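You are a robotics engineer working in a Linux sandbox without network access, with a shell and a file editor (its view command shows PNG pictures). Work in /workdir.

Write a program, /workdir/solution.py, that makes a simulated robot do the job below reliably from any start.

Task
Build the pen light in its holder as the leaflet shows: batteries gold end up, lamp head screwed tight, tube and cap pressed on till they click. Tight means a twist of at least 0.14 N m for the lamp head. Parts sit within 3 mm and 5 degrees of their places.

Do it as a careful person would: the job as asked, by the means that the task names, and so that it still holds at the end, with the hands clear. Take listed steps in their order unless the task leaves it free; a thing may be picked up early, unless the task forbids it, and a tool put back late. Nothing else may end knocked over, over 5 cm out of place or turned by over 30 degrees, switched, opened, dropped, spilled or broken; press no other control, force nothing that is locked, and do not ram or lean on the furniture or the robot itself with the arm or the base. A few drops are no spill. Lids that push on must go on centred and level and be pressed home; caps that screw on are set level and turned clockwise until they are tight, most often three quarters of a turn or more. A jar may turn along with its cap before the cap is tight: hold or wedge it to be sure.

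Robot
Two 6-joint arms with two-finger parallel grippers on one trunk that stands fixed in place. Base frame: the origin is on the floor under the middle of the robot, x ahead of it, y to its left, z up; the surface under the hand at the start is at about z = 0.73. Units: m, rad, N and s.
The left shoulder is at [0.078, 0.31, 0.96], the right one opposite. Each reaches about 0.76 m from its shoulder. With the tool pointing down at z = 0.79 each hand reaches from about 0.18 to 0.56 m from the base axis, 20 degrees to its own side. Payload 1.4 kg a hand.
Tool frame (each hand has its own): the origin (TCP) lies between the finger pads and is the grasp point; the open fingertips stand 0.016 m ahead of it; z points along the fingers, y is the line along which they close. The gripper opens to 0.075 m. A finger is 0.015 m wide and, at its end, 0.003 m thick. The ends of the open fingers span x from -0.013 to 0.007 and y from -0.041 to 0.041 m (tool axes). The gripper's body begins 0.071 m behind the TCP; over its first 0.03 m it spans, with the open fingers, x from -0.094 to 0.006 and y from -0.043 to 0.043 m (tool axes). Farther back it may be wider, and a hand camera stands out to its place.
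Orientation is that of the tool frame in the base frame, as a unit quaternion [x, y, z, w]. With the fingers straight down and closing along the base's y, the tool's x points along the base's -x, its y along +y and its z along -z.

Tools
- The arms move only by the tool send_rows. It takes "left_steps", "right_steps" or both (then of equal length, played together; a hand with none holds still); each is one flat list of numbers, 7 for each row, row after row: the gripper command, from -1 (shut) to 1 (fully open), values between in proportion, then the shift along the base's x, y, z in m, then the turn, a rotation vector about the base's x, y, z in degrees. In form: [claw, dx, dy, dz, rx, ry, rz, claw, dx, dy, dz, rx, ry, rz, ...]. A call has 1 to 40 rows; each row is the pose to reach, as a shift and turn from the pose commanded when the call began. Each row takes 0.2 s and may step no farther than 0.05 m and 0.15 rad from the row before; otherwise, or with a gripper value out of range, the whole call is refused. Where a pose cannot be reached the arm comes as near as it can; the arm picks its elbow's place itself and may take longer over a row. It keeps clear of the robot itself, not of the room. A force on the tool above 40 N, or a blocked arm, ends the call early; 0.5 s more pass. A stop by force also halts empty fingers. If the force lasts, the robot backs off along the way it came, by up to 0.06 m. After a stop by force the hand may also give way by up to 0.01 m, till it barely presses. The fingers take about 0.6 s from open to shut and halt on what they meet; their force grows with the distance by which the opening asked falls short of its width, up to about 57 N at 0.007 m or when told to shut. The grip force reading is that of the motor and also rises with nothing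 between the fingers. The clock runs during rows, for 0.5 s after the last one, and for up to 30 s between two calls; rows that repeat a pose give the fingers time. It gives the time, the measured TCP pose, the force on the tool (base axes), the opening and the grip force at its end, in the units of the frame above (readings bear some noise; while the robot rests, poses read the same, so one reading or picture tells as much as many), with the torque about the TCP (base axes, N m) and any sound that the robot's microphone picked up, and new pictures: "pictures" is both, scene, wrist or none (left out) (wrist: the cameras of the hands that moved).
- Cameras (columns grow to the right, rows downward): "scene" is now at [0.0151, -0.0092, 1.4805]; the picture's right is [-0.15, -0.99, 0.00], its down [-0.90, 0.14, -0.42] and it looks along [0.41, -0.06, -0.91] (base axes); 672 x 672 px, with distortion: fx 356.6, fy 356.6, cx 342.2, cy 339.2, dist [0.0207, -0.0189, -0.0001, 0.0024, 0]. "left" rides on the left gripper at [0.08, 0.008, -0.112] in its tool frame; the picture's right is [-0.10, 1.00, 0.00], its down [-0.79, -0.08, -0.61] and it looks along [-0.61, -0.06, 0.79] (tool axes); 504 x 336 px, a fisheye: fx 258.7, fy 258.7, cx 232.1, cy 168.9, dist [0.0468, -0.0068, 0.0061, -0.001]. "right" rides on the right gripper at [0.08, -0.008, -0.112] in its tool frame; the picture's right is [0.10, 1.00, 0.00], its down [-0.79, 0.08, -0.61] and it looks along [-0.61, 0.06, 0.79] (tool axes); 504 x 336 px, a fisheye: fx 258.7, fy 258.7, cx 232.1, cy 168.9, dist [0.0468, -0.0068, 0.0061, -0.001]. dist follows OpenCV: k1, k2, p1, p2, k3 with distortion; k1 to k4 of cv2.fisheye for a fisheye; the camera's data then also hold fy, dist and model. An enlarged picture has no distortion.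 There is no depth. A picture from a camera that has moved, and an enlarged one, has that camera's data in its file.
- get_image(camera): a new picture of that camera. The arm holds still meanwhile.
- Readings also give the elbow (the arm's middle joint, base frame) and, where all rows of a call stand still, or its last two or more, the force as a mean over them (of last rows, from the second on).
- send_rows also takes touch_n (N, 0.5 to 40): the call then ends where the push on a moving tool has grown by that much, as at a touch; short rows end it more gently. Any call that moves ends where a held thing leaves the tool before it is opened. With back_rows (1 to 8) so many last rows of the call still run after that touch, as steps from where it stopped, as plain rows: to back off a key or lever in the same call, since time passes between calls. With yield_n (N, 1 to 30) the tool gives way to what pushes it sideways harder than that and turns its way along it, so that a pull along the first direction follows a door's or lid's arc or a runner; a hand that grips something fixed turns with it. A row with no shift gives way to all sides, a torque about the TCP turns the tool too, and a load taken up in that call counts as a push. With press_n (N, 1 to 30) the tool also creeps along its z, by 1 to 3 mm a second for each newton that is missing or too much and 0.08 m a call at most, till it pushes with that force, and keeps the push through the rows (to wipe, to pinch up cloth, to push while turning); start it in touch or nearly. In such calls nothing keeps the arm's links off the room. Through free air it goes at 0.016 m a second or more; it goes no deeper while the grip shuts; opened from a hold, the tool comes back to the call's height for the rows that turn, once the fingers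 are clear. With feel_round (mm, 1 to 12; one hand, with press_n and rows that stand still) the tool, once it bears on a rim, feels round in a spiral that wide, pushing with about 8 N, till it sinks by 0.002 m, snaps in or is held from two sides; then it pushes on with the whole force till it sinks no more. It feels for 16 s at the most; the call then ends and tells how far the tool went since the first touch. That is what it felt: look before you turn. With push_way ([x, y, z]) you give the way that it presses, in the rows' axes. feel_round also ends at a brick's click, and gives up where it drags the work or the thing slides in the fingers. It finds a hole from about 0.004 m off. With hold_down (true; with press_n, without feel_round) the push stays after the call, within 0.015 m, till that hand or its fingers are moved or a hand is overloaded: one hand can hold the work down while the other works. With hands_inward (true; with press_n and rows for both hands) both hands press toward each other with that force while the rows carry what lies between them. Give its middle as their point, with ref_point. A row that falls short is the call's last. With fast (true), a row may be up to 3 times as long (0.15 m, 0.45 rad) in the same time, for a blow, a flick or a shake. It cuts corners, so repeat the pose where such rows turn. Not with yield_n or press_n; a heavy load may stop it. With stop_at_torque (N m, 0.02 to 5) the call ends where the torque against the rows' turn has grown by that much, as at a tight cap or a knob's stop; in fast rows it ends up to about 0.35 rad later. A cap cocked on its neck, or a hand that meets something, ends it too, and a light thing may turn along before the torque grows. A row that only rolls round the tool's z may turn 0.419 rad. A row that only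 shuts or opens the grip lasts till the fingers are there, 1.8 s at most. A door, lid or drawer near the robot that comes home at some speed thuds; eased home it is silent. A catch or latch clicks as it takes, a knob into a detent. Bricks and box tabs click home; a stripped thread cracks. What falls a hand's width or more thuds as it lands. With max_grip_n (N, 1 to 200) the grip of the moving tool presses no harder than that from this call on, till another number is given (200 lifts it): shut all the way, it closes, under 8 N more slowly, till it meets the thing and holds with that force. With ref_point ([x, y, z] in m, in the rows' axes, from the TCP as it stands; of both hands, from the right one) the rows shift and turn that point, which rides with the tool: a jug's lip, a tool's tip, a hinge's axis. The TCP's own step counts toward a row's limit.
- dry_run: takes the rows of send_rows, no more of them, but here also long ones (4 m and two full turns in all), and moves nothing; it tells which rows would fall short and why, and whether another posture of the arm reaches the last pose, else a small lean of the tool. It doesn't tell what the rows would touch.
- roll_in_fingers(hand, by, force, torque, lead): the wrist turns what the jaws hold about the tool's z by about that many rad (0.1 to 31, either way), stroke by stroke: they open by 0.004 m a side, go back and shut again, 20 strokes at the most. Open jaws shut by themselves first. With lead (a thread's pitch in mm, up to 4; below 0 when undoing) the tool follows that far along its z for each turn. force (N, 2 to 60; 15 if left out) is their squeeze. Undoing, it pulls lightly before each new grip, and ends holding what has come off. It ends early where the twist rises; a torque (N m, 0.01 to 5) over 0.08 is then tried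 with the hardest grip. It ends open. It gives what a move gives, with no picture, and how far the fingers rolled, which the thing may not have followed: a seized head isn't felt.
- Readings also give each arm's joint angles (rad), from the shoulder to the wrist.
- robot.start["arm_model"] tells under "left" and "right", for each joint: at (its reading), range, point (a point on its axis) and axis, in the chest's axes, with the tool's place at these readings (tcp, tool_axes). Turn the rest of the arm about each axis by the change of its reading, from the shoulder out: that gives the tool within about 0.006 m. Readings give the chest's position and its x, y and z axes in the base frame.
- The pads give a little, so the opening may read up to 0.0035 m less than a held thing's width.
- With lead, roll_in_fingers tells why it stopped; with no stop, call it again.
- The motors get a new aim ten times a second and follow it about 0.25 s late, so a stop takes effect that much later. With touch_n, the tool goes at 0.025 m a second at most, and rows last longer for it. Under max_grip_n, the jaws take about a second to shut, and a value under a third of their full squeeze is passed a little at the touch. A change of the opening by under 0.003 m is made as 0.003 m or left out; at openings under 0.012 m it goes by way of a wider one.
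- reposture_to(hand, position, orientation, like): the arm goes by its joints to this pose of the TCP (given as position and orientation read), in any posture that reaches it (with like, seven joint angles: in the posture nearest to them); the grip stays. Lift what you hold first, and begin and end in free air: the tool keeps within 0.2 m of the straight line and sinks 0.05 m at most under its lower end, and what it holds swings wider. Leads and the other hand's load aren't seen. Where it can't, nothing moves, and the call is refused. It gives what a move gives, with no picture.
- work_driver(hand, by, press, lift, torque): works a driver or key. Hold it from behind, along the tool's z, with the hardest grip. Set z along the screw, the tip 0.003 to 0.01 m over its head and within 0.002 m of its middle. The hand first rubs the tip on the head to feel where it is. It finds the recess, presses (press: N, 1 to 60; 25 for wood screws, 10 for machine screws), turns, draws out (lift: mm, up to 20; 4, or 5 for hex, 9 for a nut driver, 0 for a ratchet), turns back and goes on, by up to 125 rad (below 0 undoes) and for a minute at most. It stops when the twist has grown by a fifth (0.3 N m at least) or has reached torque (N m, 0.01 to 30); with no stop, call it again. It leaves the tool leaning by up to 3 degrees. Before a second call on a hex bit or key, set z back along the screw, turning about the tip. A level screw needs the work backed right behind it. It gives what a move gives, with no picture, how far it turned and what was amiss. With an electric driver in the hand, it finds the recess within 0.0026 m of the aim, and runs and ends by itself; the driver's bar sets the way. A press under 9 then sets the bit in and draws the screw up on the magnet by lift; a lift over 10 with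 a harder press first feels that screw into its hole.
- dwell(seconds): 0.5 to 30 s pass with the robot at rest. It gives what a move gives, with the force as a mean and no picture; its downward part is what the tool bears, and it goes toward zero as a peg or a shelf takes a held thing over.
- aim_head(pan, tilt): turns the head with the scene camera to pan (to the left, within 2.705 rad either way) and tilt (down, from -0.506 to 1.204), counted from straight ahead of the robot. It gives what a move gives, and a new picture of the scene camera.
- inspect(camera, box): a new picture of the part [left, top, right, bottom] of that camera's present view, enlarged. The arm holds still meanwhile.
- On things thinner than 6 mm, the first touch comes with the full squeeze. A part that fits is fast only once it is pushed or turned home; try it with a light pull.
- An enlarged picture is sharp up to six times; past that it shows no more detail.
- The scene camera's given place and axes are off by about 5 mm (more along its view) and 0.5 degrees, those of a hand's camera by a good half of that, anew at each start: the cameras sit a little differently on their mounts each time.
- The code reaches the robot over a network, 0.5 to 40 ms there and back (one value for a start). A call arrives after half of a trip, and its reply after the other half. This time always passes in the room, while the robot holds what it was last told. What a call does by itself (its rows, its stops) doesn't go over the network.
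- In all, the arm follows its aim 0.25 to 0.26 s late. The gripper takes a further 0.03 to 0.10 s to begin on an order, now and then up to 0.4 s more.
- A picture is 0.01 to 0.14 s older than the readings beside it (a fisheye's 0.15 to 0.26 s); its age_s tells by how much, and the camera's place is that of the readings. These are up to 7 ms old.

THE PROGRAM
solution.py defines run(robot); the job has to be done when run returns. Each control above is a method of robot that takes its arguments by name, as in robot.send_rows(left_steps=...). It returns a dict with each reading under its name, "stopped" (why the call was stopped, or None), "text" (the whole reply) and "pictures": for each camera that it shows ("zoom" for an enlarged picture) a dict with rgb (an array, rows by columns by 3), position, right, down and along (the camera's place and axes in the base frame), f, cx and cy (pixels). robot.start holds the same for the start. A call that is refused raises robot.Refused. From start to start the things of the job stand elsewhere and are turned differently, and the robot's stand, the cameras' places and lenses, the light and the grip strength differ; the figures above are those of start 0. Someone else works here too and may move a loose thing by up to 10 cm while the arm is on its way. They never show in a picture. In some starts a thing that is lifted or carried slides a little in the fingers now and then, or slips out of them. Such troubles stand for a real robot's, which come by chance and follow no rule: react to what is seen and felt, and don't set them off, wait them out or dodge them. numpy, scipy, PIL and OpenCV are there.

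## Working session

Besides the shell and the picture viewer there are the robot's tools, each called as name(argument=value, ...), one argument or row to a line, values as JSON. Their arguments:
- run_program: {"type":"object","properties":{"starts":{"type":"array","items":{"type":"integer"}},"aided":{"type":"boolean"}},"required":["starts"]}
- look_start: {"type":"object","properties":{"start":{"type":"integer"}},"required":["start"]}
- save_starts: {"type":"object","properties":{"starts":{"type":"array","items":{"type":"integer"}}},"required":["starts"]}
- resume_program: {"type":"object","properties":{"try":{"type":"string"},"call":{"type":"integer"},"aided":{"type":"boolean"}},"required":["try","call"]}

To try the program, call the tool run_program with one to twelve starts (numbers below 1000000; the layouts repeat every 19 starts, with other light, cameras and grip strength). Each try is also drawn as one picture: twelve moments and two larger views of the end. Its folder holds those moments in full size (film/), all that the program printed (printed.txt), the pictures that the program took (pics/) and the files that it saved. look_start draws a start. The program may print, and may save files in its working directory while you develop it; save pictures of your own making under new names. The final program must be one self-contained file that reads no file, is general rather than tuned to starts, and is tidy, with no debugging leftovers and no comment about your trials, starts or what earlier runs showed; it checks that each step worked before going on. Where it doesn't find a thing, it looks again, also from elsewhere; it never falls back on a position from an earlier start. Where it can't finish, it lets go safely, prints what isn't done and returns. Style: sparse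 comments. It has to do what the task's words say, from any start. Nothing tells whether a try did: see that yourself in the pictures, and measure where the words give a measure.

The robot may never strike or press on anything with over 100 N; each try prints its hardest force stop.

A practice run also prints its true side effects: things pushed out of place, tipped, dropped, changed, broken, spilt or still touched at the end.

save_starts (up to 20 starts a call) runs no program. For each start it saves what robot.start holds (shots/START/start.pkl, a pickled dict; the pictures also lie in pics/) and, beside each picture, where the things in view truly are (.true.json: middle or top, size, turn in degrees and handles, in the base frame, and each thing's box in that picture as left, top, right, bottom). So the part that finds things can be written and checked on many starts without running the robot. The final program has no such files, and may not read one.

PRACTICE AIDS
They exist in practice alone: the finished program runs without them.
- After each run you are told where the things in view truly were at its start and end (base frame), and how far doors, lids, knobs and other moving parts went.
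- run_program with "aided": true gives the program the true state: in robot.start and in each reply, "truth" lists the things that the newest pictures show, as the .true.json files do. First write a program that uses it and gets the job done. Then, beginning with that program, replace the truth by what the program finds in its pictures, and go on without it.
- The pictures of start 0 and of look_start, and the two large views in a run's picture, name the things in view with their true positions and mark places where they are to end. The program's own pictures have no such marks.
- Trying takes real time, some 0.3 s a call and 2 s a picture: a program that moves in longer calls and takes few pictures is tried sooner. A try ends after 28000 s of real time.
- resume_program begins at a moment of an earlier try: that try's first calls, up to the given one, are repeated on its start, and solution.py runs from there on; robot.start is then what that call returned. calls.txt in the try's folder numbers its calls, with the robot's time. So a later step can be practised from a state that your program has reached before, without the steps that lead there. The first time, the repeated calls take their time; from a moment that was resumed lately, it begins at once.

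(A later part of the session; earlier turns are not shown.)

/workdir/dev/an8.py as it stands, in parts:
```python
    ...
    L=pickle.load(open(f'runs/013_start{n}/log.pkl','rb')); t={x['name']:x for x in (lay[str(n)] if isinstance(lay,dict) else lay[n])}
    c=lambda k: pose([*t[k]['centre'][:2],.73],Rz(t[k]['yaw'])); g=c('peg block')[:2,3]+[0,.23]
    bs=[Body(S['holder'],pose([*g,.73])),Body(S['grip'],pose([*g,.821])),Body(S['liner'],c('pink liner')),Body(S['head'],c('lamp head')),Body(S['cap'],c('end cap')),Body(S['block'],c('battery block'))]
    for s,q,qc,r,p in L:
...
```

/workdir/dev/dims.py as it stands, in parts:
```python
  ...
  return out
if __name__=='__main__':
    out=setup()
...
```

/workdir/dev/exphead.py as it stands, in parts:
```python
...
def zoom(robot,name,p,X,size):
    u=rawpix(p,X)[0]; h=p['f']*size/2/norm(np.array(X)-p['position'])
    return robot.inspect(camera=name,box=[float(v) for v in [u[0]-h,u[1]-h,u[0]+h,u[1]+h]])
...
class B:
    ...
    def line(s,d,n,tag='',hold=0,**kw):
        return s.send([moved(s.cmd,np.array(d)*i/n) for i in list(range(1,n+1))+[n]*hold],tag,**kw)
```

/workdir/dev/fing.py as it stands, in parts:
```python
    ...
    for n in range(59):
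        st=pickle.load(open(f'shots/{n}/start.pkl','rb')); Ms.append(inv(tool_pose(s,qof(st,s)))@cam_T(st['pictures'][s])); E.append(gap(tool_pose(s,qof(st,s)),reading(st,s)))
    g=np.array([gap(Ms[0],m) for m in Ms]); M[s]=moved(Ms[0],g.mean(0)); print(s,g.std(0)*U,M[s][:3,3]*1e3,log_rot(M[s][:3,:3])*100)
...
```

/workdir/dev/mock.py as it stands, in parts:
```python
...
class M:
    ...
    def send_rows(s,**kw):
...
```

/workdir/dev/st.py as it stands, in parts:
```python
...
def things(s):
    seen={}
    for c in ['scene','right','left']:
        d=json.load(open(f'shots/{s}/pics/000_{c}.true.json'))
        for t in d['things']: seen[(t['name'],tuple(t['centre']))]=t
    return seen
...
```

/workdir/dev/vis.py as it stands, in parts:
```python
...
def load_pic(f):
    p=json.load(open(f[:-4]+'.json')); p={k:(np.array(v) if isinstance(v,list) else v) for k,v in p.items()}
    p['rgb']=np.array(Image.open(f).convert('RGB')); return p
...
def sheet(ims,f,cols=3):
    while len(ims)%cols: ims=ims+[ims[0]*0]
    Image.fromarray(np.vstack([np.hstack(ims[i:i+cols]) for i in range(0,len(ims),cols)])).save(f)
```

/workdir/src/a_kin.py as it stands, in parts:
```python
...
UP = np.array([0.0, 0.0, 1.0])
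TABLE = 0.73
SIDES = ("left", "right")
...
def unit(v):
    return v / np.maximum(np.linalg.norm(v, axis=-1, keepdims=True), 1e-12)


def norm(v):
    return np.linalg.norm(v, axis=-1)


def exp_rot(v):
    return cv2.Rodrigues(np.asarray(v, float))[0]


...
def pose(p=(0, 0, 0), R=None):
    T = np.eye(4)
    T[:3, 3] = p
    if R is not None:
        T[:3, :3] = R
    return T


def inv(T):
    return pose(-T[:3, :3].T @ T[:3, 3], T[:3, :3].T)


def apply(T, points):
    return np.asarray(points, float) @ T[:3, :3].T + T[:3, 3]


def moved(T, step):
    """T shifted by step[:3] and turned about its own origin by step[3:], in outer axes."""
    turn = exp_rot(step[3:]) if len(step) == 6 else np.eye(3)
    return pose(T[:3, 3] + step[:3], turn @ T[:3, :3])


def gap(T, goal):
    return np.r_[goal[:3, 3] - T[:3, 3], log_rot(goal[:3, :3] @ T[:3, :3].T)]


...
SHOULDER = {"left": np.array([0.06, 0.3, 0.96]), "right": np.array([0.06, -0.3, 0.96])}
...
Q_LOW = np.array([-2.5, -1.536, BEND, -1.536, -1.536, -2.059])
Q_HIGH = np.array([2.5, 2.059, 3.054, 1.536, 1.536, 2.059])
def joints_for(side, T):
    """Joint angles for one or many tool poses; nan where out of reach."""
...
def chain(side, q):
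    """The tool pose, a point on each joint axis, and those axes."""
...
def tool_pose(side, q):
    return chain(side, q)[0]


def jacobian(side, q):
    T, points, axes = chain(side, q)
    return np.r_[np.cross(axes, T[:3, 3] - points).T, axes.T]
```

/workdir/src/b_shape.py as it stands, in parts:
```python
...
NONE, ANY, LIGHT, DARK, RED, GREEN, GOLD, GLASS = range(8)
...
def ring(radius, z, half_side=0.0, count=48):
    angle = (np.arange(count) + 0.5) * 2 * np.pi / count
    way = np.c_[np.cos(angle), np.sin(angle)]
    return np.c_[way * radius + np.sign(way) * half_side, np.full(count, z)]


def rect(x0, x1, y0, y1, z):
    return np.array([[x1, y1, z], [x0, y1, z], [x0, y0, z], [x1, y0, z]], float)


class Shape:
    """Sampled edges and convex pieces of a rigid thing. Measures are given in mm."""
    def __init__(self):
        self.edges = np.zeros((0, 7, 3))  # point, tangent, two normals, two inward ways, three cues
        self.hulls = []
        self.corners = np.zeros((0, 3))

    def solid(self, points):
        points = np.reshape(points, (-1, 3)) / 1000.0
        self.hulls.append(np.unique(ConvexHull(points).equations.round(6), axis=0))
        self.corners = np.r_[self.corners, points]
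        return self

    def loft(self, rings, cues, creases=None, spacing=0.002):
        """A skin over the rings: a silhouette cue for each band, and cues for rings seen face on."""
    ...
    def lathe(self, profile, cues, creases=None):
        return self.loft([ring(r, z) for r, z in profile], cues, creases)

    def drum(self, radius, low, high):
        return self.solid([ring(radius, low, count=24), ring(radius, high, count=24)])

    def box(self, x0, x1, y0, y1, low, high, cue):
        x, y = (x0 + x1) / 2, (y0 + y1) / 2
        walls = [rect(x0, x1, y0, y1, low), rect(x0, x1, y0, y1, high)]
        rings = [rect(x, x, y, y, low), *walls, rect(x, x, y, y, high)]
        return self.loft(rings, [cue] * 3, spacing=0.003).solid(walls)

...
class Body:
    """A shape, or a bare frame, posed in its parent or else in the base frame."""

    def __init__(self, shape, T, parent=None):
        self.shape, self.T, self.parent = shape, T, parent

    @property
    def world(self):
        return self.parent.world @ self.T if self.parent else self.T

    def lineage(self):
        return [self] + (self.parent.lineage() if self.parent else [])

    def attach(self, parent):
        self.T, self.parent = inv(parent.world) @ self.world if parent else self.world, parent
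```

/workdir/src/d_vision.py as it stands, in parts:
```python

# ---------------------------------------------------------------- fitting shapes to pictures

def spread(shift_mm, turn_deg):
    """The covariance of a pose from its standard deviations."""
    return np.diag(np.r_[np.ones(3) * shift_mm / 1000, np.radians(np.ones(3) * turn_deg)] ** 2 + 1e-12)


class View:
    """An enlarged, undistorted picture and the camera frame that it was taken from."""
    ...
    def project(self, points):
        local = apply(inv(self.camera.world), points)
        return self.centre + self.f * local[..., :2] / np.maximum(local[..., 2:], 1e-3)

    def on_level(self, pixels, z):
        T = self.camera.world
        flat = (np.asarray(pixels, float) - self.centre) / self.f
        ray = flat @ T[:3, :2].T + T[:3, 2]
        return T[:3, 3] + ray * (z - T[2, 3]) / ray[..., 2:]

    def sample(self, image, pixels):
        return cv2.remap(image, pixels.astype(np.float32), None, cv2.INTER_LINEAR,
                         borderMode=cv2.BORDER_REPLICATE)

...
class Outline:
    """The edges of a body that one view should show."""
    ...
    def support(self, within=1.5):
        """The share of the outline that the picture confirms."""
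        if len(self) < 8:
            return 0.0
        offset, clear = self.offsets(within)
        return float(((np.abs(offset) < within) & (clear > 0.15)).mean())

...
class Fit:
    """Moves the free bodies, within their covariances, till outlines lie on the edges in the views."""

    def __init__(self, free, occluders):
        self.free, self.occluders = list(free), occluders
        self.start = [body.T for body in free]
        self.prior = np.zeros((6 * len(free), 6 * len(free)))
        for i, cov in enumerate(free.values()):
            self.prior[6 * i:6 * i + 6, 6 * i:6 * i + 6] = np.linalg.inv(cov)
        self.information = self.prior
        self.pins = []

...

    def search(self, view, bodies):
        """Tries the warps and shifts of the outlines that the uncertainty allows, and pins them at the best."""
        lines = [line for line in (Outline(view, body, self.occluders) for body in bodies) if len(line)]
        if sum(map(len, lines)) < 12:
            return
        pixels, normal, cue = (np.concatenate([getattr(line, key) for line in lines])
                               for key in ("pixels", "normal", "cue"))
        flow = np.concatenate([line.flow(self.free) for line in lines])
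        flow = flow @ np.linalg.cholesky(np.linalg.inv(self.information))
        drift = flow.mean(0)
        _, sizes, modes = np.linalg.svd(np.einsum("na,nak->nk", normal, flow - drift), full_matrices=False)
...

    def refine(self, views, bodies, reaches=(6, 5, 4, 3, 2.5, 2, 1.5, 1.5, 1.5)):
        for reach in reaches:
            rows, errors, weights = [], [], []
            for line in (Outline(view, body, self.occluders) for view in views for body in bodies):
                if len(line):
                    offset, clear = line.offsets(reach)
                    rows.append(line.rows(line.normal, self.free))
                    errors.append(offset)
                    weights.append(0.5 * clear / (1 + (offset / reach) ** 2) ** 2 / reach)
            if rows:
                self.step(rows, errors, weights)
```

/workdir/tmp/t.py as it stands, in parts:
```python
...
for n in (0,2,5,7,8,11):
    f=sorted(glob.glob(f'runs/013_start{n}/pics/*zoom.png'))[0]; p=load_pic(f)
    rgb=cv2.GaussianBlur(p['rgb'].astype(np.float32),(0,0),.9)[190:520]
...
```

View /workdir/tmp/a.png

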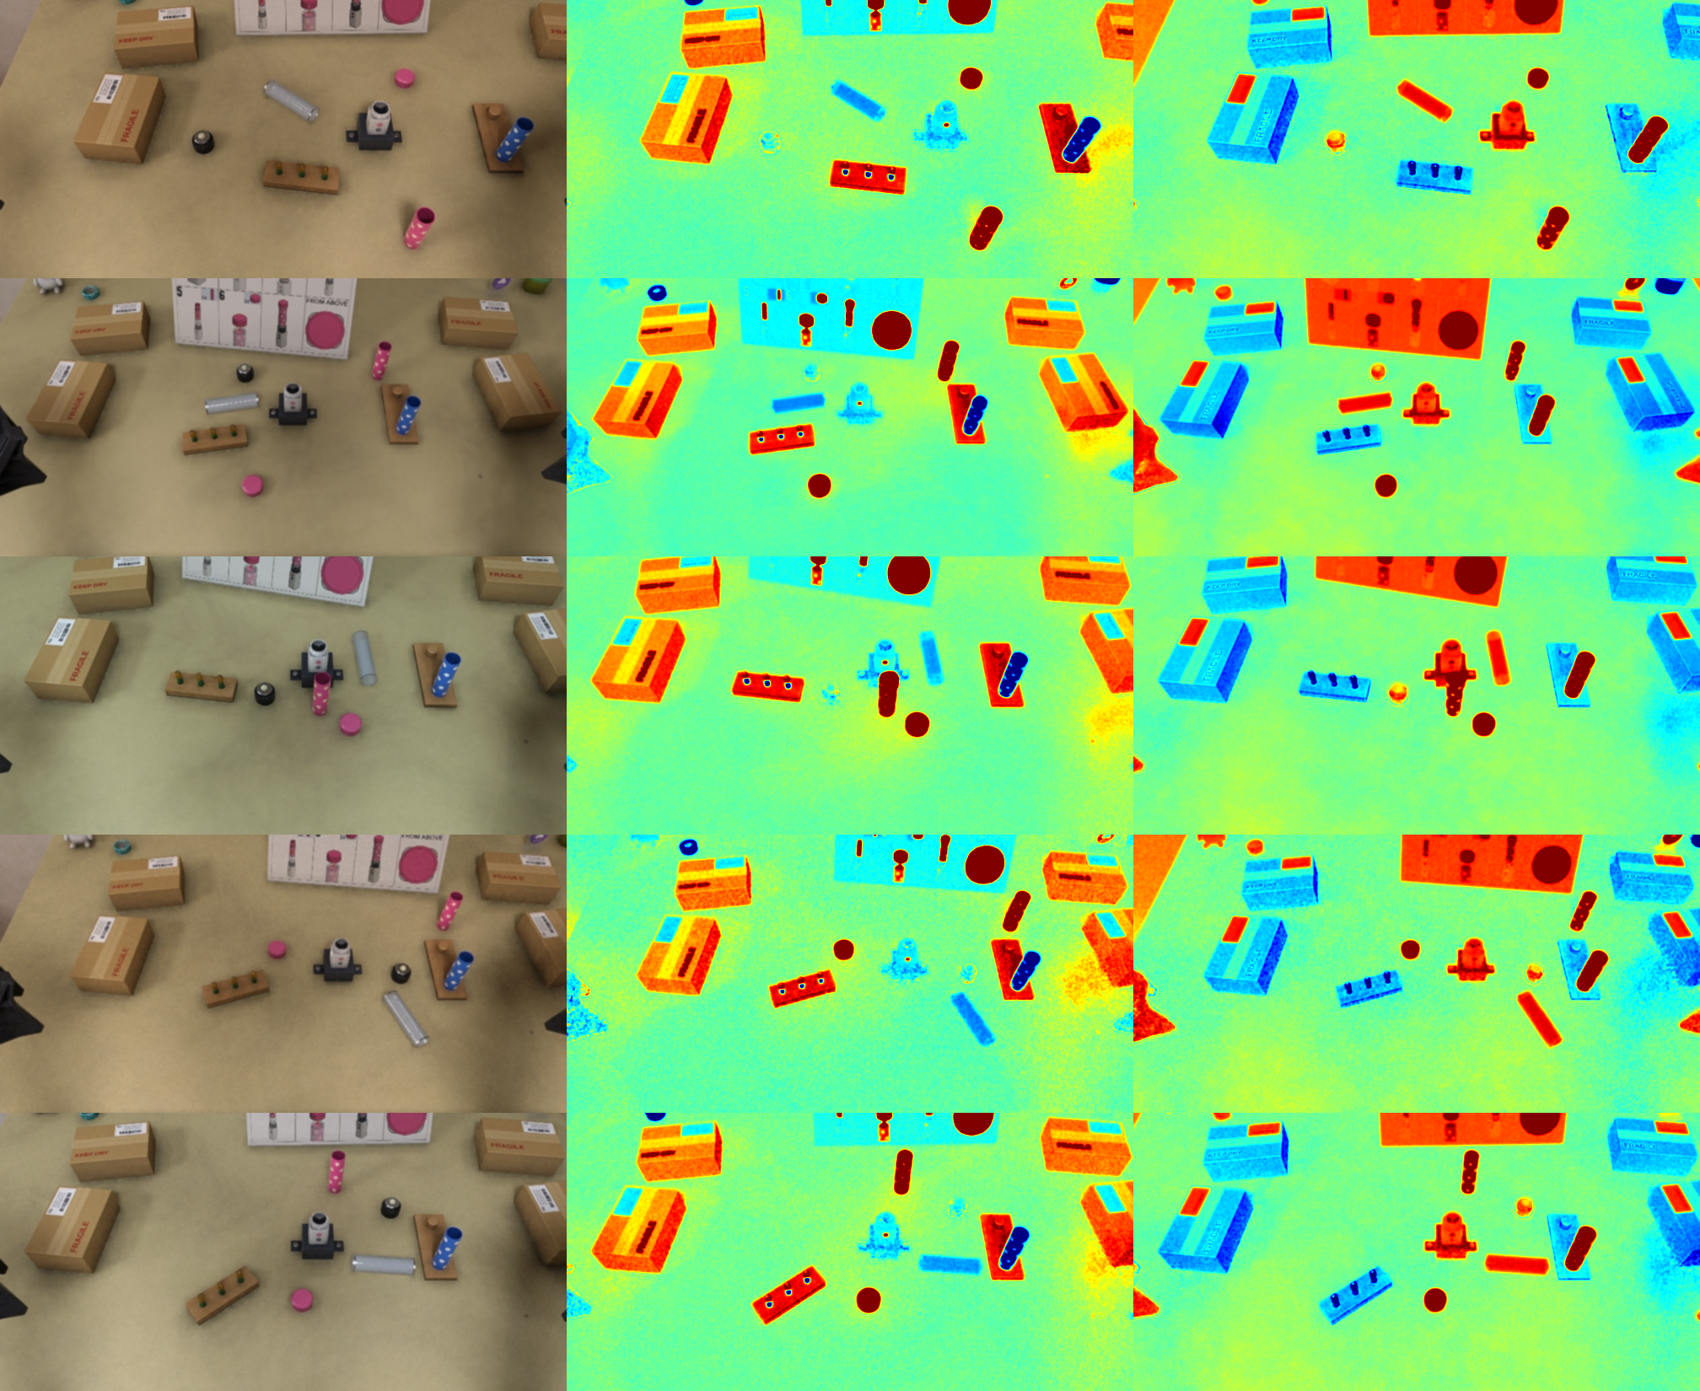

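```bash
cd /workdir && cp src/b_shape.py dev/old_shape.py && cat > src/c_parts.py <<'E'


# ---------------------------------------------------------------- the things of the job

def grip_shape():
    body = [ring(7.5, -87, 10.5, 24), ring(7.5, -13.5, 10.5, 24), ring(6, -12, 10.5, 24)]
    neck = [(15.55, -12), (15.55, -4), (15.3, -3), (15.3, 0), (13.5, 0), (0, 0)]
    return (Shape().loft(body + [ring(0, -12, 0, 24)], [ANY] * 3).solid(body)
            .lathe(neck, [ANY, NONE, ANY, ANY, NONE], {4: LIGHT}).drum(15.3, -14, 0))


def head_shape():
    profile = [(0, 0), (18.9, 0), (18.9, 2), (19.4, 2.5), (19.4, 20.8), (18.9, 21.3), (18.9, 23.3),
               (14.5, 23.3), (14.5, 30.3), (13, 31.8), (0, 31.8)]
    return (Shape().lathe(profile, [DARK] * 7 + [NONE, ANY, ANY], {7: DARK})
            .drum(18.9, 0, 23.3).drum(14.5, 0, 31.8).drum(5.5, 0, 36))


def tube_shape():
    profile = [(0, 0), (17, 0), (17, 3), (17, 109), (17, 112), (0, 112)]
    shape = Shape().lathe(profile, [ANY, ANY, GLASS, ANY, ANY], dict.fromkeys(range(1, 5), ANY))
    shape.corners = Shape().drum(17, 0, 112).corners
    return shape.lathe([(14.9, 8), (14.9, 104)], [GLASS])


def finger_shape(sign):
    cuts = [(-88, 7, 2, 25, -57), (-51, 7, 1.5, 19, -40), (-37, 7.5, 1.2, 12.6, -25),
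            (-18, 6.5, 0, 6.8, -2), (-10.8, 7.5, 0, 4.5, 6), (-3, 7.5, 0.1, 2.8, 16)]
    rings = [(rect(*cut) * [1, sign, 1])[::sign] for cut in cuts]
    shape = Shape().loft(rings + [np.tile(rings[-1].mean(0), (4, 1))], [NONE] * 2 + [DARK] * 4, spacing=0.0015)
    for pair in zip(rings, rings[1:]):
        shape.solid(pair)
    return shape


def palm_shape():
    shape = Shape()
    for *sides, low, high in [(-90, 7, -50, 50, -85, -57), (-75, -13, -31, 31, -200, -85),
                              (72, 104, -22, 22, -138, -104)]:
        shape.solid([rect(*sides, low), rect(*sides, high)])
    return shape


class Kind:
    """A round part. Its frame lies in the middle of its lower end, with z along its axis."""

    def __init__(self, name, colour, shape, squeeze, holds, two_ended=False):
        self.name, self.colour, self.shape, self.two_ended = name, colour, shape, two_ended
        self.radius, self.height = norm(shape.corners[:, :2]).max(), shape.corners[:, 2].max()
        self.squeeze = squeeze
        self.holds = holds  # height on the axis, the point of the pads that goes there, and a cost


PAD, PAD_END = np.array([0.001, 0, 0.008]), np.array([0.004, 0, 0.0125])
BATTERY = Kind("battery", "green", Shape().lathe(
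    [(0, 0), (5.15, 0), (5.15, 31), (5.15, 43.6), (0, 43.6)], [GREEN, GREEN, GOLD, GOLD], {2: GREEN}
).drum(5.15, 0, 44), 25, [(0.037, PAD, 0), (0.038, PAD_END, 1)])
HEAD = Kind("lamp head", "dark", head_shape(), 25, [(0.015, PAD, 0), (0.02, PAD_END, 2), (0.0295, PAD_END, 4)])
TUBE = Kind("clear tube", "glass", tube_shape(), 25, [(0.05, PAD, 0), (0.075, PAD, 0.5), (0.095, PAD, 0.7)], True)
LINER = Kind("pink liner", "pink", Shape().lathe(
    [(0, 0), (14.1, 0), (14.1, 100), (12.8, 100), (0, 100)], [RED] * 3 + [NONE], {3: LIGHT}
).drum(14.1, 0, 100), 10, [(0.09, PAD, 0)], True)
CAP = Kind("end cap", "pink", Shape().lathe(
    [(0, 0), (19.8, 0), (19.8, 16.1), (17, 19), (0, 19)], [RED] * 4
).drum(19.8, 0, 16.1).drum(17, 0, 19), 20, [(0.013, PAD, 0), (0.012, PAD_END, 2)])

HOLDER = Shape().box(-30, 30, -30, 30, 0, 36, DARK).box(-11.7, 11.7, -52, 52, 0, 4, DARK)
BLOCK = Shape().box(-65, 65, -22, 22, 0, 18, ANY)
NECK = pose([0, 0, 0.091])  # the top of the grip, in its holder
SLOTS = [pose([x, 0, 0.005]) for x in (-0.04, 0, 0.04)]


class Part(Body):
    def __init__(self, kind, T, parent=None):
        super().__init__(kind.shape, T, parent)
        self.kind = kind
E
python3 - <<'E'
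s=open('/workdir/src/d_vision.py').read()
a=s.index("    def __init__(self, free, occluders):"); b=s.index("    def search(self")
s=s[:a]+'''    def __init__(self, free, covariance, occluders):
        self.free, self.occluders = free, occluders
        self.start = [body.T for body in free]
        self.prior = self.information = np.linalg.inv(covariance)
        self.pins = []

    def away(self):
        return np.concatenate([gap(T, body.T) for T, body in zip(self.start, self.free)])

    def undo(self):
        for T, body in zip(self.start, self.free):
            body.T = T

    def step(self, rows, errors, weights):
        rows, errors, weights = np.concatenate(rows), np.concatenate(errors), np.concatenate(weights)
        self.information = self.prior + rows.T @ (rows * weights[:, None])
        change = np.linalg.solve(self.information, rows.T @ (weights * errors) - self.prior @ self.away())
        for body, part in zip(self.free, change.reshape(-1, 6)):
            body.nudge(part)

'''+s[b:]
s+='''

class Belief:
    """The joint covariance of all that is estimated, six numbers for each member."""

    def __init__(self):
        self.members, self.cov = [], np.zeros((0, 0))

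    def index(self, *members):
        return np.concatenate([6 * self.members.index(member) + np.arange(6) for member in members])

    def block(self, *members):
        at = self.index(*members)
        return self.cov[np.ix_(at, at)]

    def loosen(self, member, cov):
        at = self.index(member)
        self.cov[np.ix_(at, at)] += cov

    def reset(self, member, cov):
        if member not in self.members:
            self.members.append(member)
            self.cov = np.pad(self.cov, (0, 6))
        self.carry(member, [member], np.zeros((6, 6)), cov)

    def carry(self, member, sources, weights, noise):
        """The member's error becomes a weighted sum of the sources' errors, plus noise."""
        to, of = self.index(member), self.index(*sources)
        self.cov[to] = weights @ self.cov[of]
        self.cov[:, to] = self.cov[:, of] @ weights.T
        self.loosen(member, noise)

    def fit(self, view, bodies, occluders):
        involved = [link for body in [view.camera] + bodies for link in body.lineage()]
        free = [member for member in self.members if member in involved]
        return Fit(free, self.block(*free), occluders)

    def absorb(self, fit):
        gain = self.cov[:, self.index(*fit.free)] @ fit.prior
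        for member, step in zip(self.members, (gain @ fit.away()).reshape(-1, 6)):
            if member not in fit.free:
                member.nudge(step)
        self.cov = self.cov - gain @ (self.block(*fit.free) - np.linalg.inv(fit.information)) @ gain.T
        self.cov = (self.cov + self.cov.T) / 2
'''
s=s.replace('''    def refine(self, views, bodies, reaches=(6, 5, 4, 3, 2.5, 2, 1.5, 1.5, 1.5)):
        for reach in reaches:''','''    def refine(self, view, bodies):
        for reach in (6, 5, 4, 3, 2.5, 2, 1.5, 1.5):''').replace("for view in views for body in bodies","for body in bodies")
s=s.replace('''    def sample(self, image''','''    def silhouette(self, bodies, grow=0):
        mask = np.zeros((self.size, self.size), np.uint8)
        for body in bodies:
            for piece in body.shape.pieces:
                pixels = np.clip(self.project(apply(body.world, piece)), -1e4, 1e4)
                cv2.fillConvexPoly(mask, cv2.convexHull(np.round(pixels).astype(np.int32)), 1)
        return cv2.dilate(mask, np.ones((2 * grow + 1, 2 * grow + 1))) > 0

    def sample(self, image''')
open('/workdir/src/d_vision.py','w').write(s)
s=open('/workdir/src/b_shape.py').read()
s=s.replace('''        self.hulls = []
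        self.corners = np.zeros((0, 3))
''','''        self.pieces, self.hulls = [], []

    @property
    def corners(self):
        return np.concatenate(self.pieces)
''').replace("        self.corners = np.r_[self.corners, points]\n","        self.pieces.append(points)\n")
s=s.replace('''    def lineage(self):''','''    @property
    def middle(self):
        corners = self.shape.corners
        return apply(self.world, (corners.min(0) + corners.max(0)) / 2)

    def nudge(self, step):
        self.T = moved(self.T, step)

    def lineage(self):''')
open('/workdir/src/b_shape.py','w').write(s)
s=open('/workdir/src/c_parts.py').read()
s=s.replace('''    shape.corners = Shape().drum(17, 0, 112).corners
''','''    shape.drum(17, 0, 112).hulls.clear()  # clear, so it hides nothing
''')
open('/workdir/src/c_parts.py','w').write(s)
E
cat > src/e_arm.py <<'E'


# ---------------------------------------------------------------- cameras and arms

TABLE_COLOUR = np.array([161.0, 148.0, 110.0])
STIFFNESS = np.array([80.0, 80, 80, 10, 10, 10])  # N m per rad
FRICTION = np.array([0.008, 0.016, 0.018, 0.016, 0.016, 0.011])  # rad that a joint trails its command
RUN_UP = np.array([1, 1, 1, 1, -1, 1])  # joints come to rest moving this way; backing off lifts the hand
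SLACK = spread(2.5, 0.35)  # of the hand's true pose, beyond what the joint offsets explain
OPEN = 0.075


class Setback(Exception):
    """A step went wrong and may be tried again."""


class Camera(Body):
    def __init__(self, robot, name, picture, hand=None):
        u, _, v = np.linalg.svd(np.stack([picture[axis] for axis in ("right", "down", "along")], 1))
        super().__init__(None, pose(picture["position"], u @ v))
        self.attach(hand)
        self.robot, self.name, self.lens = robot, name, picture
        rgb = np.asarray(picture["rgb"])
        self.size = np.array(rgb.shape[1::-1])
        spots = self.pixels(np.mgrid[0.22:0.75:30j, -0.6:0.6:60j, TABLE:1].reshape(3, -1).T).astype(int)
        spots = spots[((spots >= 0) & (spots < self.size)).all(1)]
        colours = rgb[spots[:, 1], spots[:, 0]] + 1.0
        gain = TABLE_COLOUR / np.median(colours[colours.sum(1) > 0.7 * np.median(colours.sum(1))], 0)
        self.gain = gain / gain.mean()

    def pixels(self, points):
        """Roughly where points lie in the whole picture."""
        local = apply(inv(self.world), points)
        angle = np.minimum(np.arctan2(norm(local[..., :2]), local[..., 2]), 1.5)[..., None]
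        radius = angle if self.lens.get("model") == "fisheye" else np.tan(angle)
        return [self.lens["cx"], self.lens["cy"]] + self.lens["f"] * radius * unit(local[..., :2])

    def view(self, point, radius):
        half = self.lens["f"] * radius / norm(point - self.world[:3, 3])
        half = np.clip(half, self.size[0] / 12, self.size.min() / 2 - 1)
        middle = np.clip(self.pixels(point), half + 0.5, self.size - half - 0.5)
        reply = self.robot.inspect(camera=self.name, box=np.r_[middle - half, middle + half].tolist())
        return View(reply["pictures"]["zoom"], self, self.gain)


class Arm:
    """q holds the joints as read and aim as commanded; hand is where the tool is believed to truly be."""

    def __init__(self, robot, side, belief):
        self.robot, self.side, self.belief = robot, side, belief
        self.q = self.aim = self.joints_in(robot.start)
        self.offset, self.sag = np.zeros(6), np.zeros(6)
        self.opening, self.width, self.held = OPEN, OPEN, None
        self.hand = Body(palm_shape(), tool_pose(side, self.q))
        self.fingers = [Body(finger_shape(sign), pose(), self.hand) for sign in (1, -1)]
        self.camera = Camera(robot, side, robot.start["pictures"][side], self.hand)
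        belief.reset(self, np.diag(np.radians([1, 1.5, 2, 3.5, 1.5, 2.5]) ** 2))
        belief.reset(self.hand, SLACK)
        belief.carry(self.hand, [self], jacobian(side, self.q), SLACK)
        self.read(robot.start)

    def nudge(self, step):
        self.offset = self.offset + step

    def joints_in(self, reply):
        angles, mirror = reply[self.side + "_joint angles"], 1 if self.side == "right" else -1
        return np.array([mirror * angles[0], angles[1], angles[3], angles[4],
                         mirror * (np.pi / 2 - angles[5]), mirror * angles[6]])

    def pose_at(self, q):
        return tool_pose(self.side, q + self.offset)

    def joints(self, T):
        """The readings at which the hand truly has the pose T, which is not far from its present one."""
        q = joints_for(self.side, moved(T, gap(self.hand.T, self.pose_at(self.q)))) - self.offset
        if not ((q > Q_LOW + 0.02) & (q < Q_HIGH - 0.02)).all():
            raise Setback("a pose is out of reach")
        return q

    def rates(self, point):
        """How a point that rides with the hand moves with each joint."""
        _, points, axes = chain(self.side, self.q + self.offset)
        return np.cross(axes, point - points).T

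    def read(self, reply):
        old, new = self.q, self.joints_in(reply)
        keep = np.exp(-np.abs(new - old).sum())
        self.hand.T = moved(self.pose_at(new), keep * gap(self.pose_at(old), self.hand.T))
        by_offset = jacobian(self.side, new + self.offset) - keep * jacobian(self.side, old + self.offset)
        self.belief.carry(self.hand, [self.hand, self], np.c_[keep * np.eye(6), by_offset], (1 - keep ** 2) * SLACK)
        self.q, self.reply, self.width = new, reply, reply[self.side + "_width"]
        for finger, sign in zip(self.fingers, (1, -1)):
            finger.T = pose([0, sign * self.width / 2, 0])

    def play(self, path, **options):
        """Commands one row for each set of joint angles."""
        path = np.clip(path, Q_LOW + 0.005, Q_HIGH - 0.005)
        for at in range(0, len(path), 40):
            start, rows = tool_pose(self.side, self.aim), []
            for q in path[at:at + 40]:
                step = gap(start, tool_pose(self.side, q))
                rows += [2 * self.opening / OPEN - 1, *step[:3], *np.degrees(step[3:])]
            reply = self.robot.send_rows(**{self.side + "_steps": [float(x) for x in rows]}, **options)
            self.read(reply)
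            self.aim = q
            if reply["stopped"] or "out of reach" in reply["text"]:
                self.aim = self.q
                raise Setback(f"the {self.side} arm stopped: {reply['stopped'] or 'out of reach'}")

    def move(self, *stops, pace=1.0, rest=2, **options):
        """Commands straight joint paths through the stops, eased at both ends of each."""
        path = [self.aim]
        for stop in stops:
            start = path[-1]
            speeds = np.array([jacobian(self.side, q) @ (stop - start) for q in np.linspace(start, stop, 4)])
            count = int(max(norm(speeds[:, :3]).max() / 0.03, norm(speeds[:, 3:]).max() / 0.09) / pace) + 1
            share = np.arange(1, count + 1)[:, None] / count
            path += list(start + (stop - start) * share ** 2 * (3 - 2 * share))
        self.play(path[1:] + path[-1:] * rest, **options)

    def glide(self, poses, pace=0.3):
        """Follows true poses, commanding each joint ahead by what its friction takes."""
        path = np.array([self.q] + [self.joints(T) for T in poses])
        lead = FRICTION * np.clip(np.diff(path, axis=0) / 0.002, -1, 1) + self.sag
        self.move(self.q + lead[0], *(path[1:] + lead), pace=pace)

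    def glide_to(self, T, pace=0.3):
        step = gap(self.hand.T, T)
        count = int(norm(step[:3]) / 0.008) + 1
        self.glide([moved(self.hand.T, step * (k + 1) / count) for k in range(count)], pace)

    def run_up(self, goal, joints):
        """Brings some joints to their goal from one side, so that friction leaves them where it did before."""
        moving = np.isin(np.arange(6), joints)
        back, end = (np.where(moving, goal + RUN_UP * lead, self.q) + self.sag
                     for lead in (-1.2 * FRICTION - 0.012, FRICTION))
        self.move(back, back, (back + end) / 2, (back + 3 * end) / 4, end)
        self.sag = self.sag + np.where(moving, 0.7 * np.clip(goal - self.q, -0.02, 0.02), 0)

    def set_jaws(self, opening, squeeze=200):
        self.opening = min(opening, OPEN)
        self.play([self.aim] * 3, max_grip_n=squeeze)
E
cat > src/f_scene.py <<'E'


# ---------------------------------------------------------------- finding things

BENCH = np.array([[0.24, -0.6], [0.9, 0.6]])
CELL = 0.006
FLIP = pose(R=exp_rot([np.pi, 0, 0]))


def spin(degrees):
    return pose(R=exp_rot(np.radians(degrees) * UP))


def resting_poses(kind, step=15):
    """The ways in which a part can rest on a level surface, its middle over the origin."""
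    lying = pose([-kind.height / 2, 0, kind.radius], exp_rot([0, np.pi / 2, 0]))
    poses = [pose()] + [spin(a) @ lying for a in range(0, 180 if kind.two_ended else 360, step)]
    return poses if kind.two_ended else poses + [pose(kind.height * UP) @ FLIP]


class Survey:
    """A wide picture of the bench, split by colour."""

    def __init__(self, view):
        self.view = view
        spots = view.project(np.mgrid[0.25:0.7:20j, -0.4:0.4:30j, TABLE:1].reshape(3, 1, -1).T)
        logs = np.log((view.rgb + 6) / (np.median(view.sample(view.rgb, spots), 0) + 6))
        red, blue, light = logs[..., 0] - logs[..., 1], logs[..., 2] - logs[..., 1], logs.mean(2)
        masks = {"pink": (red > 0.25) & (blue > 0.12),
                 "dark": (light < -0.7) & (blue > -0.03) & (np.abs(red) < 0.25),
                 "glass": (blue > 0.15) & (blue < 0.5) & (red < -0.04) & (red > -0.25) & (light > -0.6),
                 "green": (red < -0.1) & (blue < 0),
                 "wood": (red + 0.1 * light > 0.07) & (blue < -0.05),
                 "other": (blue > 0.14) | (red < -0.12) | (light < -1)}
        self.masks = {name: ndimage.binary_closing(mask, iterations=2) for name, mask in masks.items()}

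    def candidates(self, shape, colour, poses, known):
        """Poses on the table whose silhouettes match patches of the colour, best first."""
        view, found = self.view, []
        mask = np.where(view.silhouette(known, 1), 0.3, self.masks[colour]).astype(np.float32)
        _, _, stats, middles = cv2.connectedComponentsWithStats((mask == 1).astype(np.uint8))
        for (x, y, wide, high, area), middle in zip(stats[1:], middles[1:]):
            for T in poses:
                body = Body(shape, pose(TABLE * UP) @ T)
                level = body.middle[2]
                body.nudge(view.on_level(middle, level) - body.middle)
                if area < 12 or not ((body.middle[:2] > BENCH[0] - 0.05) & (body.middle[:2] < BENCH[1])).all():
                    break
                inside, around = view.silhouette([body]), view.silhouette([body], 3)
                if area < 0.15 * inside.sum():
                    continue
                left, top, across, down = cv2.boundingRect(around.astype(np.uint8))
                rim = around & ~inside
                stamp = (inside / inside.sum() - rim / rim.sum())[top:top + down, left:left + across]
                anchor = np.clip(np.round(middle).astype(int) - [left, top], 0, [across - 1, down - 1])
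                match = cv2.filter2D(mask, -1, stamp, anchor=anchor.tolist())[y:y + high, x:x + wide]
                _, score, _, best = cv2.minMaxLoc(match)
                body.nudge(view.on_level(np.add(best, [x, y]), level) - body.middle)
                if min(norm((body.middle - shoulder)[:2]) for shoulder in SHOULDER.values()) < 0.76:
                    found.append((score, body.T))
        return [pair for pair in sorted(found, key=lambda pair: -pair[0]) if pair[0] > 0.35]

    def obstacles(self, known, hands):
        """For cells over the bench, the distance to whatever else may be standing on it."""
        view = self.view
        unknown = ~(view.silhouette(known, 3) | view.silhouette(hands, 25))
        low, tall = (ndimage.binary_opening(mask & unknown, iterations=2)
                     for mask in (self.masks["wood"] | self.masks["other"], self.masks["other"]))
        low = ndimage.binary_closing(low, iterations=6)
        cells = np.moveaxis(np.mgrid[BENCH[0, 0]:BENCH[1, 0]:CELL, BENCH[0, 1]:BENCH[1, 1]:CELL, 0:1], 0, -1)[:, :, 0]
        layers = []
        for height in np.arange(0, 0.3, CELL):
            mask = low if height < 0.065 else tall
            layers.append(view.sample(mask.astype(np.uint8), view.project(cells + (TABLE + height) * UP)) > 0)
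        filled = np.logical_and.accumulate(np.stack(layers, -1), -1)
        return ndimage.distance_transform_edt(~filled) * CELL - CELL / 2


class Scene:
    """What is known of the bench, kept up to date by pictures."""

    def __init__(self, robot):
        self.belief = Belief()
        self.arms = [Arm(robot, side, self.belief) for side in SIDES]
        self.camera = Camera(robot, "scene", robot.aim_head(pan=0, tilt=0.95)["pictures"]["scene"])
        self.belief.reset(self.camera, spread(3.5, 0.35))
        self.things = []
        self.distances = None

    @property
    def hands(self):
        return [body for arm in self.arms for body in [arm.hand] + arm.fingers]

    def add(self, body, cov):
        self.things.append(body)
        self.belief.reset(body, cov)
        return body

    def forget(self, body):
        self.things = [thing for thing in self.things if body not in thing.lineage()]

    def match(self, view, *groups):
        """Fits groups of bodies to a view. Gives the fit and how well the worst group is seen."""
        bodies, occluders = sum(groups, []), self.things + self.hands
        fit = self.belief.fit(view, bodies, occluders)
        for group in groups:
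            fit.search(view, group)
        fit.refine(view, bodies)
        shares = []
        for group in groups:
            lines = [Outline(view, body, occluders) for body in group]
            shares.append(sum(line.support() * len(line) for line in lines) / max(sum(map(len, lines)), 20))
        return fit, min(shares)

    def confirm(self, view, *groups, need=0.5):
        """Learns from the view if it shows every group about where it is expected."""
        fit, share = self.match(view, *groups)
        if share < need:
            fit.undo()
            return False
        self.belief.absorb(fit)
        return True

    def find(self, survey, body, colour, poses, cov):
        """Looks closer at the likeliest places of a body, and adds it where it fits best."""
        candidates = survey.candidates(body.shape, colour, poses, self.things + self.hands)
        self.add(body, cov)
        for _ in range(3):
            if not candidates:
                break
            middles = np.array([Body(body.shape, T).middle for _, T in candidates])
            near = norm(middles - middles[0]) < 0.04
            view, tried = self.camera.view(middles[0], 0.1), []
            for score, body.T in [pair for pair, close in zip(candidates, near) if close][:6]:
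                fit, share = self.match(view, [body])
                fit.undo()
                tried.append((share + score, body.T))
            body.T = max(tried, key=lambda pair: pair[0])[1]
            if self.confirm(view, [body]):
                return True
            candidates = [pair for pair, close in zip(candidates, near) if not close]
        self.forget(body)
        return False
E
cat > dev/off.py <<'E'
# offline robot made from saved scene zooms
import glob,pickle,time,sys
for f in sorted(glob.glob('/workdir/src/*.py'))+['/workdir/dev/vis.py']: exec(compile(open(f).read(),f,'exec'))
np.set_printoptions(precision=1,suppress=True,linewidth=200)
U=np.array([1e3,1e3,1e3,57.3,57.3,57.3])
LAY=json.load(open('/workdir/dev/layouts.json'))
class Off:
    def __init__(s,n):
        s.start=pickle.load(open(f'shots/{n}/start.pkl','rb')); s.d=f'runs/013_start{n}/pics/'; s.z=[load_pic(f) for f in sorted(glob.glob(s.d+'*zoom.png'))[:4]]; s.raw=load_pic(s.d+'001_scene.png')
    def aim_head(s,**k): return {'pictures':{'scene':s.raw}}
    def inspect(s,camera,box):
        k=672/(box[2]-box[0]); f=s.raw['f']*k; c=(np.array([s.raw['cx'],s.raw['cy']])-box[:2])*k; out=np.zeros((672,672,3),np.uint8)
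        for z in s.z[:1 if k<2 else 4]:
            a=f/z['f']; cv2.warpAffine(z['rgb'],np.array([[a,0,c[0]-a*z['cx']],[0,a,c[1]-a*z['cy']]]),(672,672),out,cv2.INTER_LINEAR,cv2.BORDER_TRANSPARENT)
        return {'pictures':{'zoom':dict(rgb=out,f=f,cx=c[0],cy=c[1])}}
if __name__=='__main__':
  ims=[]
  for n in range(12):
    t=time.time(); S=Scene(Off(n)); sv=Survey(S.camera.view(np.array([.5,0,TABLE]),.56)); tr={x['name']:x for x in (LAY[str(n)] if isinstance(LAY,dict) else LAY[n])}; o=[]
    for nm,b,col,ps in [('pink liner',Part(LINER,pose()),'pink',resting_poses(LINER)),('holder',Body(HOLDER,pose()),'dark',[spin(a) for a in range(-90,90,10)]),('battery block',Body(BLOCK,pose()),'wood',[spin(a) for a in range(0,180,10)])]+[(k.name,Part(k,pose()),k.colour,resting_poses(k)) for k in (HEAD,TUBE,CAP)]:
        if nm=='holder': g=S.add(Body(grip_shape(),NECK,b),spread(.3,.5))
        ok=S.find(sv,b,col,ps,spread([4,4,.1],[.2,.2,6]))
        c=np.array(tr[nm]['centre']) if nm in tr else np.array(tr['peg block']['centre'])+[0,.23,.004]
        o.append(f"{nm[-5:]} {(b.middle-c)*1e3 if ok else None} {b.T[2,2]:.0f}")
    t1=time.time(); D=sv.obstacles(S.things,[]); print(n,*o,round(t1-t,1),round(time.time()-t1,1))
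    ims.append(cv2.resize(cv2.applyColorMap(((D<0).sum(2)*8).clip(0,255).astype(np.uint8)[::-1,::-1],cv2.COLORMAP_JET)[...,::-1],None,fx=2.5,fy=2.5))
  sheet(ims,'tmp/a.png',3)
E
python3 dev/off.py
```

```text
0 liner [ 2.4 -1.9 -0. ] 1 older None 1 block [ 3.9 -1.6  0. ] 1  head [ 1.8 -6.4  0.9] -0  tube [ 3.1 -1.9  0.1] 0 d cap None 0 7.2 0.1
1 liner [-8.1  3.4 -0. ] 1 older [-6.5  1.9 -0. ] 1 block [-5.6  3.4  0. ] 1  head [-10.2  -4.3   0.9] -0  tube [-6.7  4.1 -0.1] -0 d cap [-7.4  4.8  0.5] 1 9.9 0.1
2 liner [ 6.6  0.5 -0. ] 1 older [5.1 1.2 0. ] 1 block [4.8 2.4 0. ] 1  head None 0  tube [6.8 2.5 0.1] 0 d cap [5.8 2.1 0.5] 1 10.6 0.2
3 liner [ 1.   5.1 -0. ] 1 older [-0.6  5.1  0. ] 1 block [-0.8  5.8  0. ] 1  head [-6.7  8.2  0.9] -0  tube [-0.3  5.4  0. ] 0 d cap [-0.6  6.2  0.5] 1 8.7 0.1
4 liner [-2.4  5.3 -0. ] 1 older [-1.   5.8 -0. ] 1 block [-28.8 185.2  -9. ] 1  head [-7.1  4.2 -0. ] -1  tube [ 0.4  6.1 -0. ] -0 d cap [0.2 4.6 0.5] 1 12.0 0.1
5 liner [ 1.   4.7 -0. ] 1 older None 1 block [1.1 5.5 0. ] 1  head [-8.3  4.1 -0. ] -1  tube None 0 d cap [-1.6 -4.  10.8] -0 8.8 0.1
6 liner [-6.5 -7.9 -0. ] 1 older [-6.2 -6.8 -0. ] 1 block [-5.  -4.9 -0. ] 1  head [-5.6 -6.8  0. ] 1  tube [-7.1 -5.7 -0.1] -0 d cap [-8.6 -6.3  0.5] -1 10.3 0.2
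7 liner [10.9  4.6 -0. ] 1 older [6.9 5.7 0. ] 1 block [-48.  219.7  -9. ] 1  head None 0  tube [7.5 4.  0.1] 0 d cap [6.2 6.5 0.5] 1 10.5 0.2
8 liner [15.8  1.5 -0. ] 1 older [13.   2.5  0. ] 1 block [ 139.9 -639.8   -0. ] 1  head None 0  tube None 0 d cap [13.6  2.7  0.5] 1 6.7 0.1
9 liner [-5.3  5.6 -0. ] 1 older [-2.8  4.7 -0. ] 1 block [ 20.5 199.4  -9. ] 1  head [-5.8 -1.9  0.9] -0  tube [-0.4  7.4 -0. ] -0 d cap [2.6 7.  0.5] 1 11.0 0.1
10 liner [ 1.7  5.5 -0. ] 1 older [0.1 7.1 0. ] 1 block [-1.6  7.6  0. ] 1  head None 0  tube [ 2.  10.4 -0.1] -0 d cap [3.5 8.1 0.5] 1 7.7 0.1
11 liner [14.9  1.3 -0. ] 1 older None 1 block [13.2  3.1  0. ] 1  head None 0  tube [12.7  4.7  0.2] 0 d cap [14.2  3.6  0.5] 1 9.9 0.2
```

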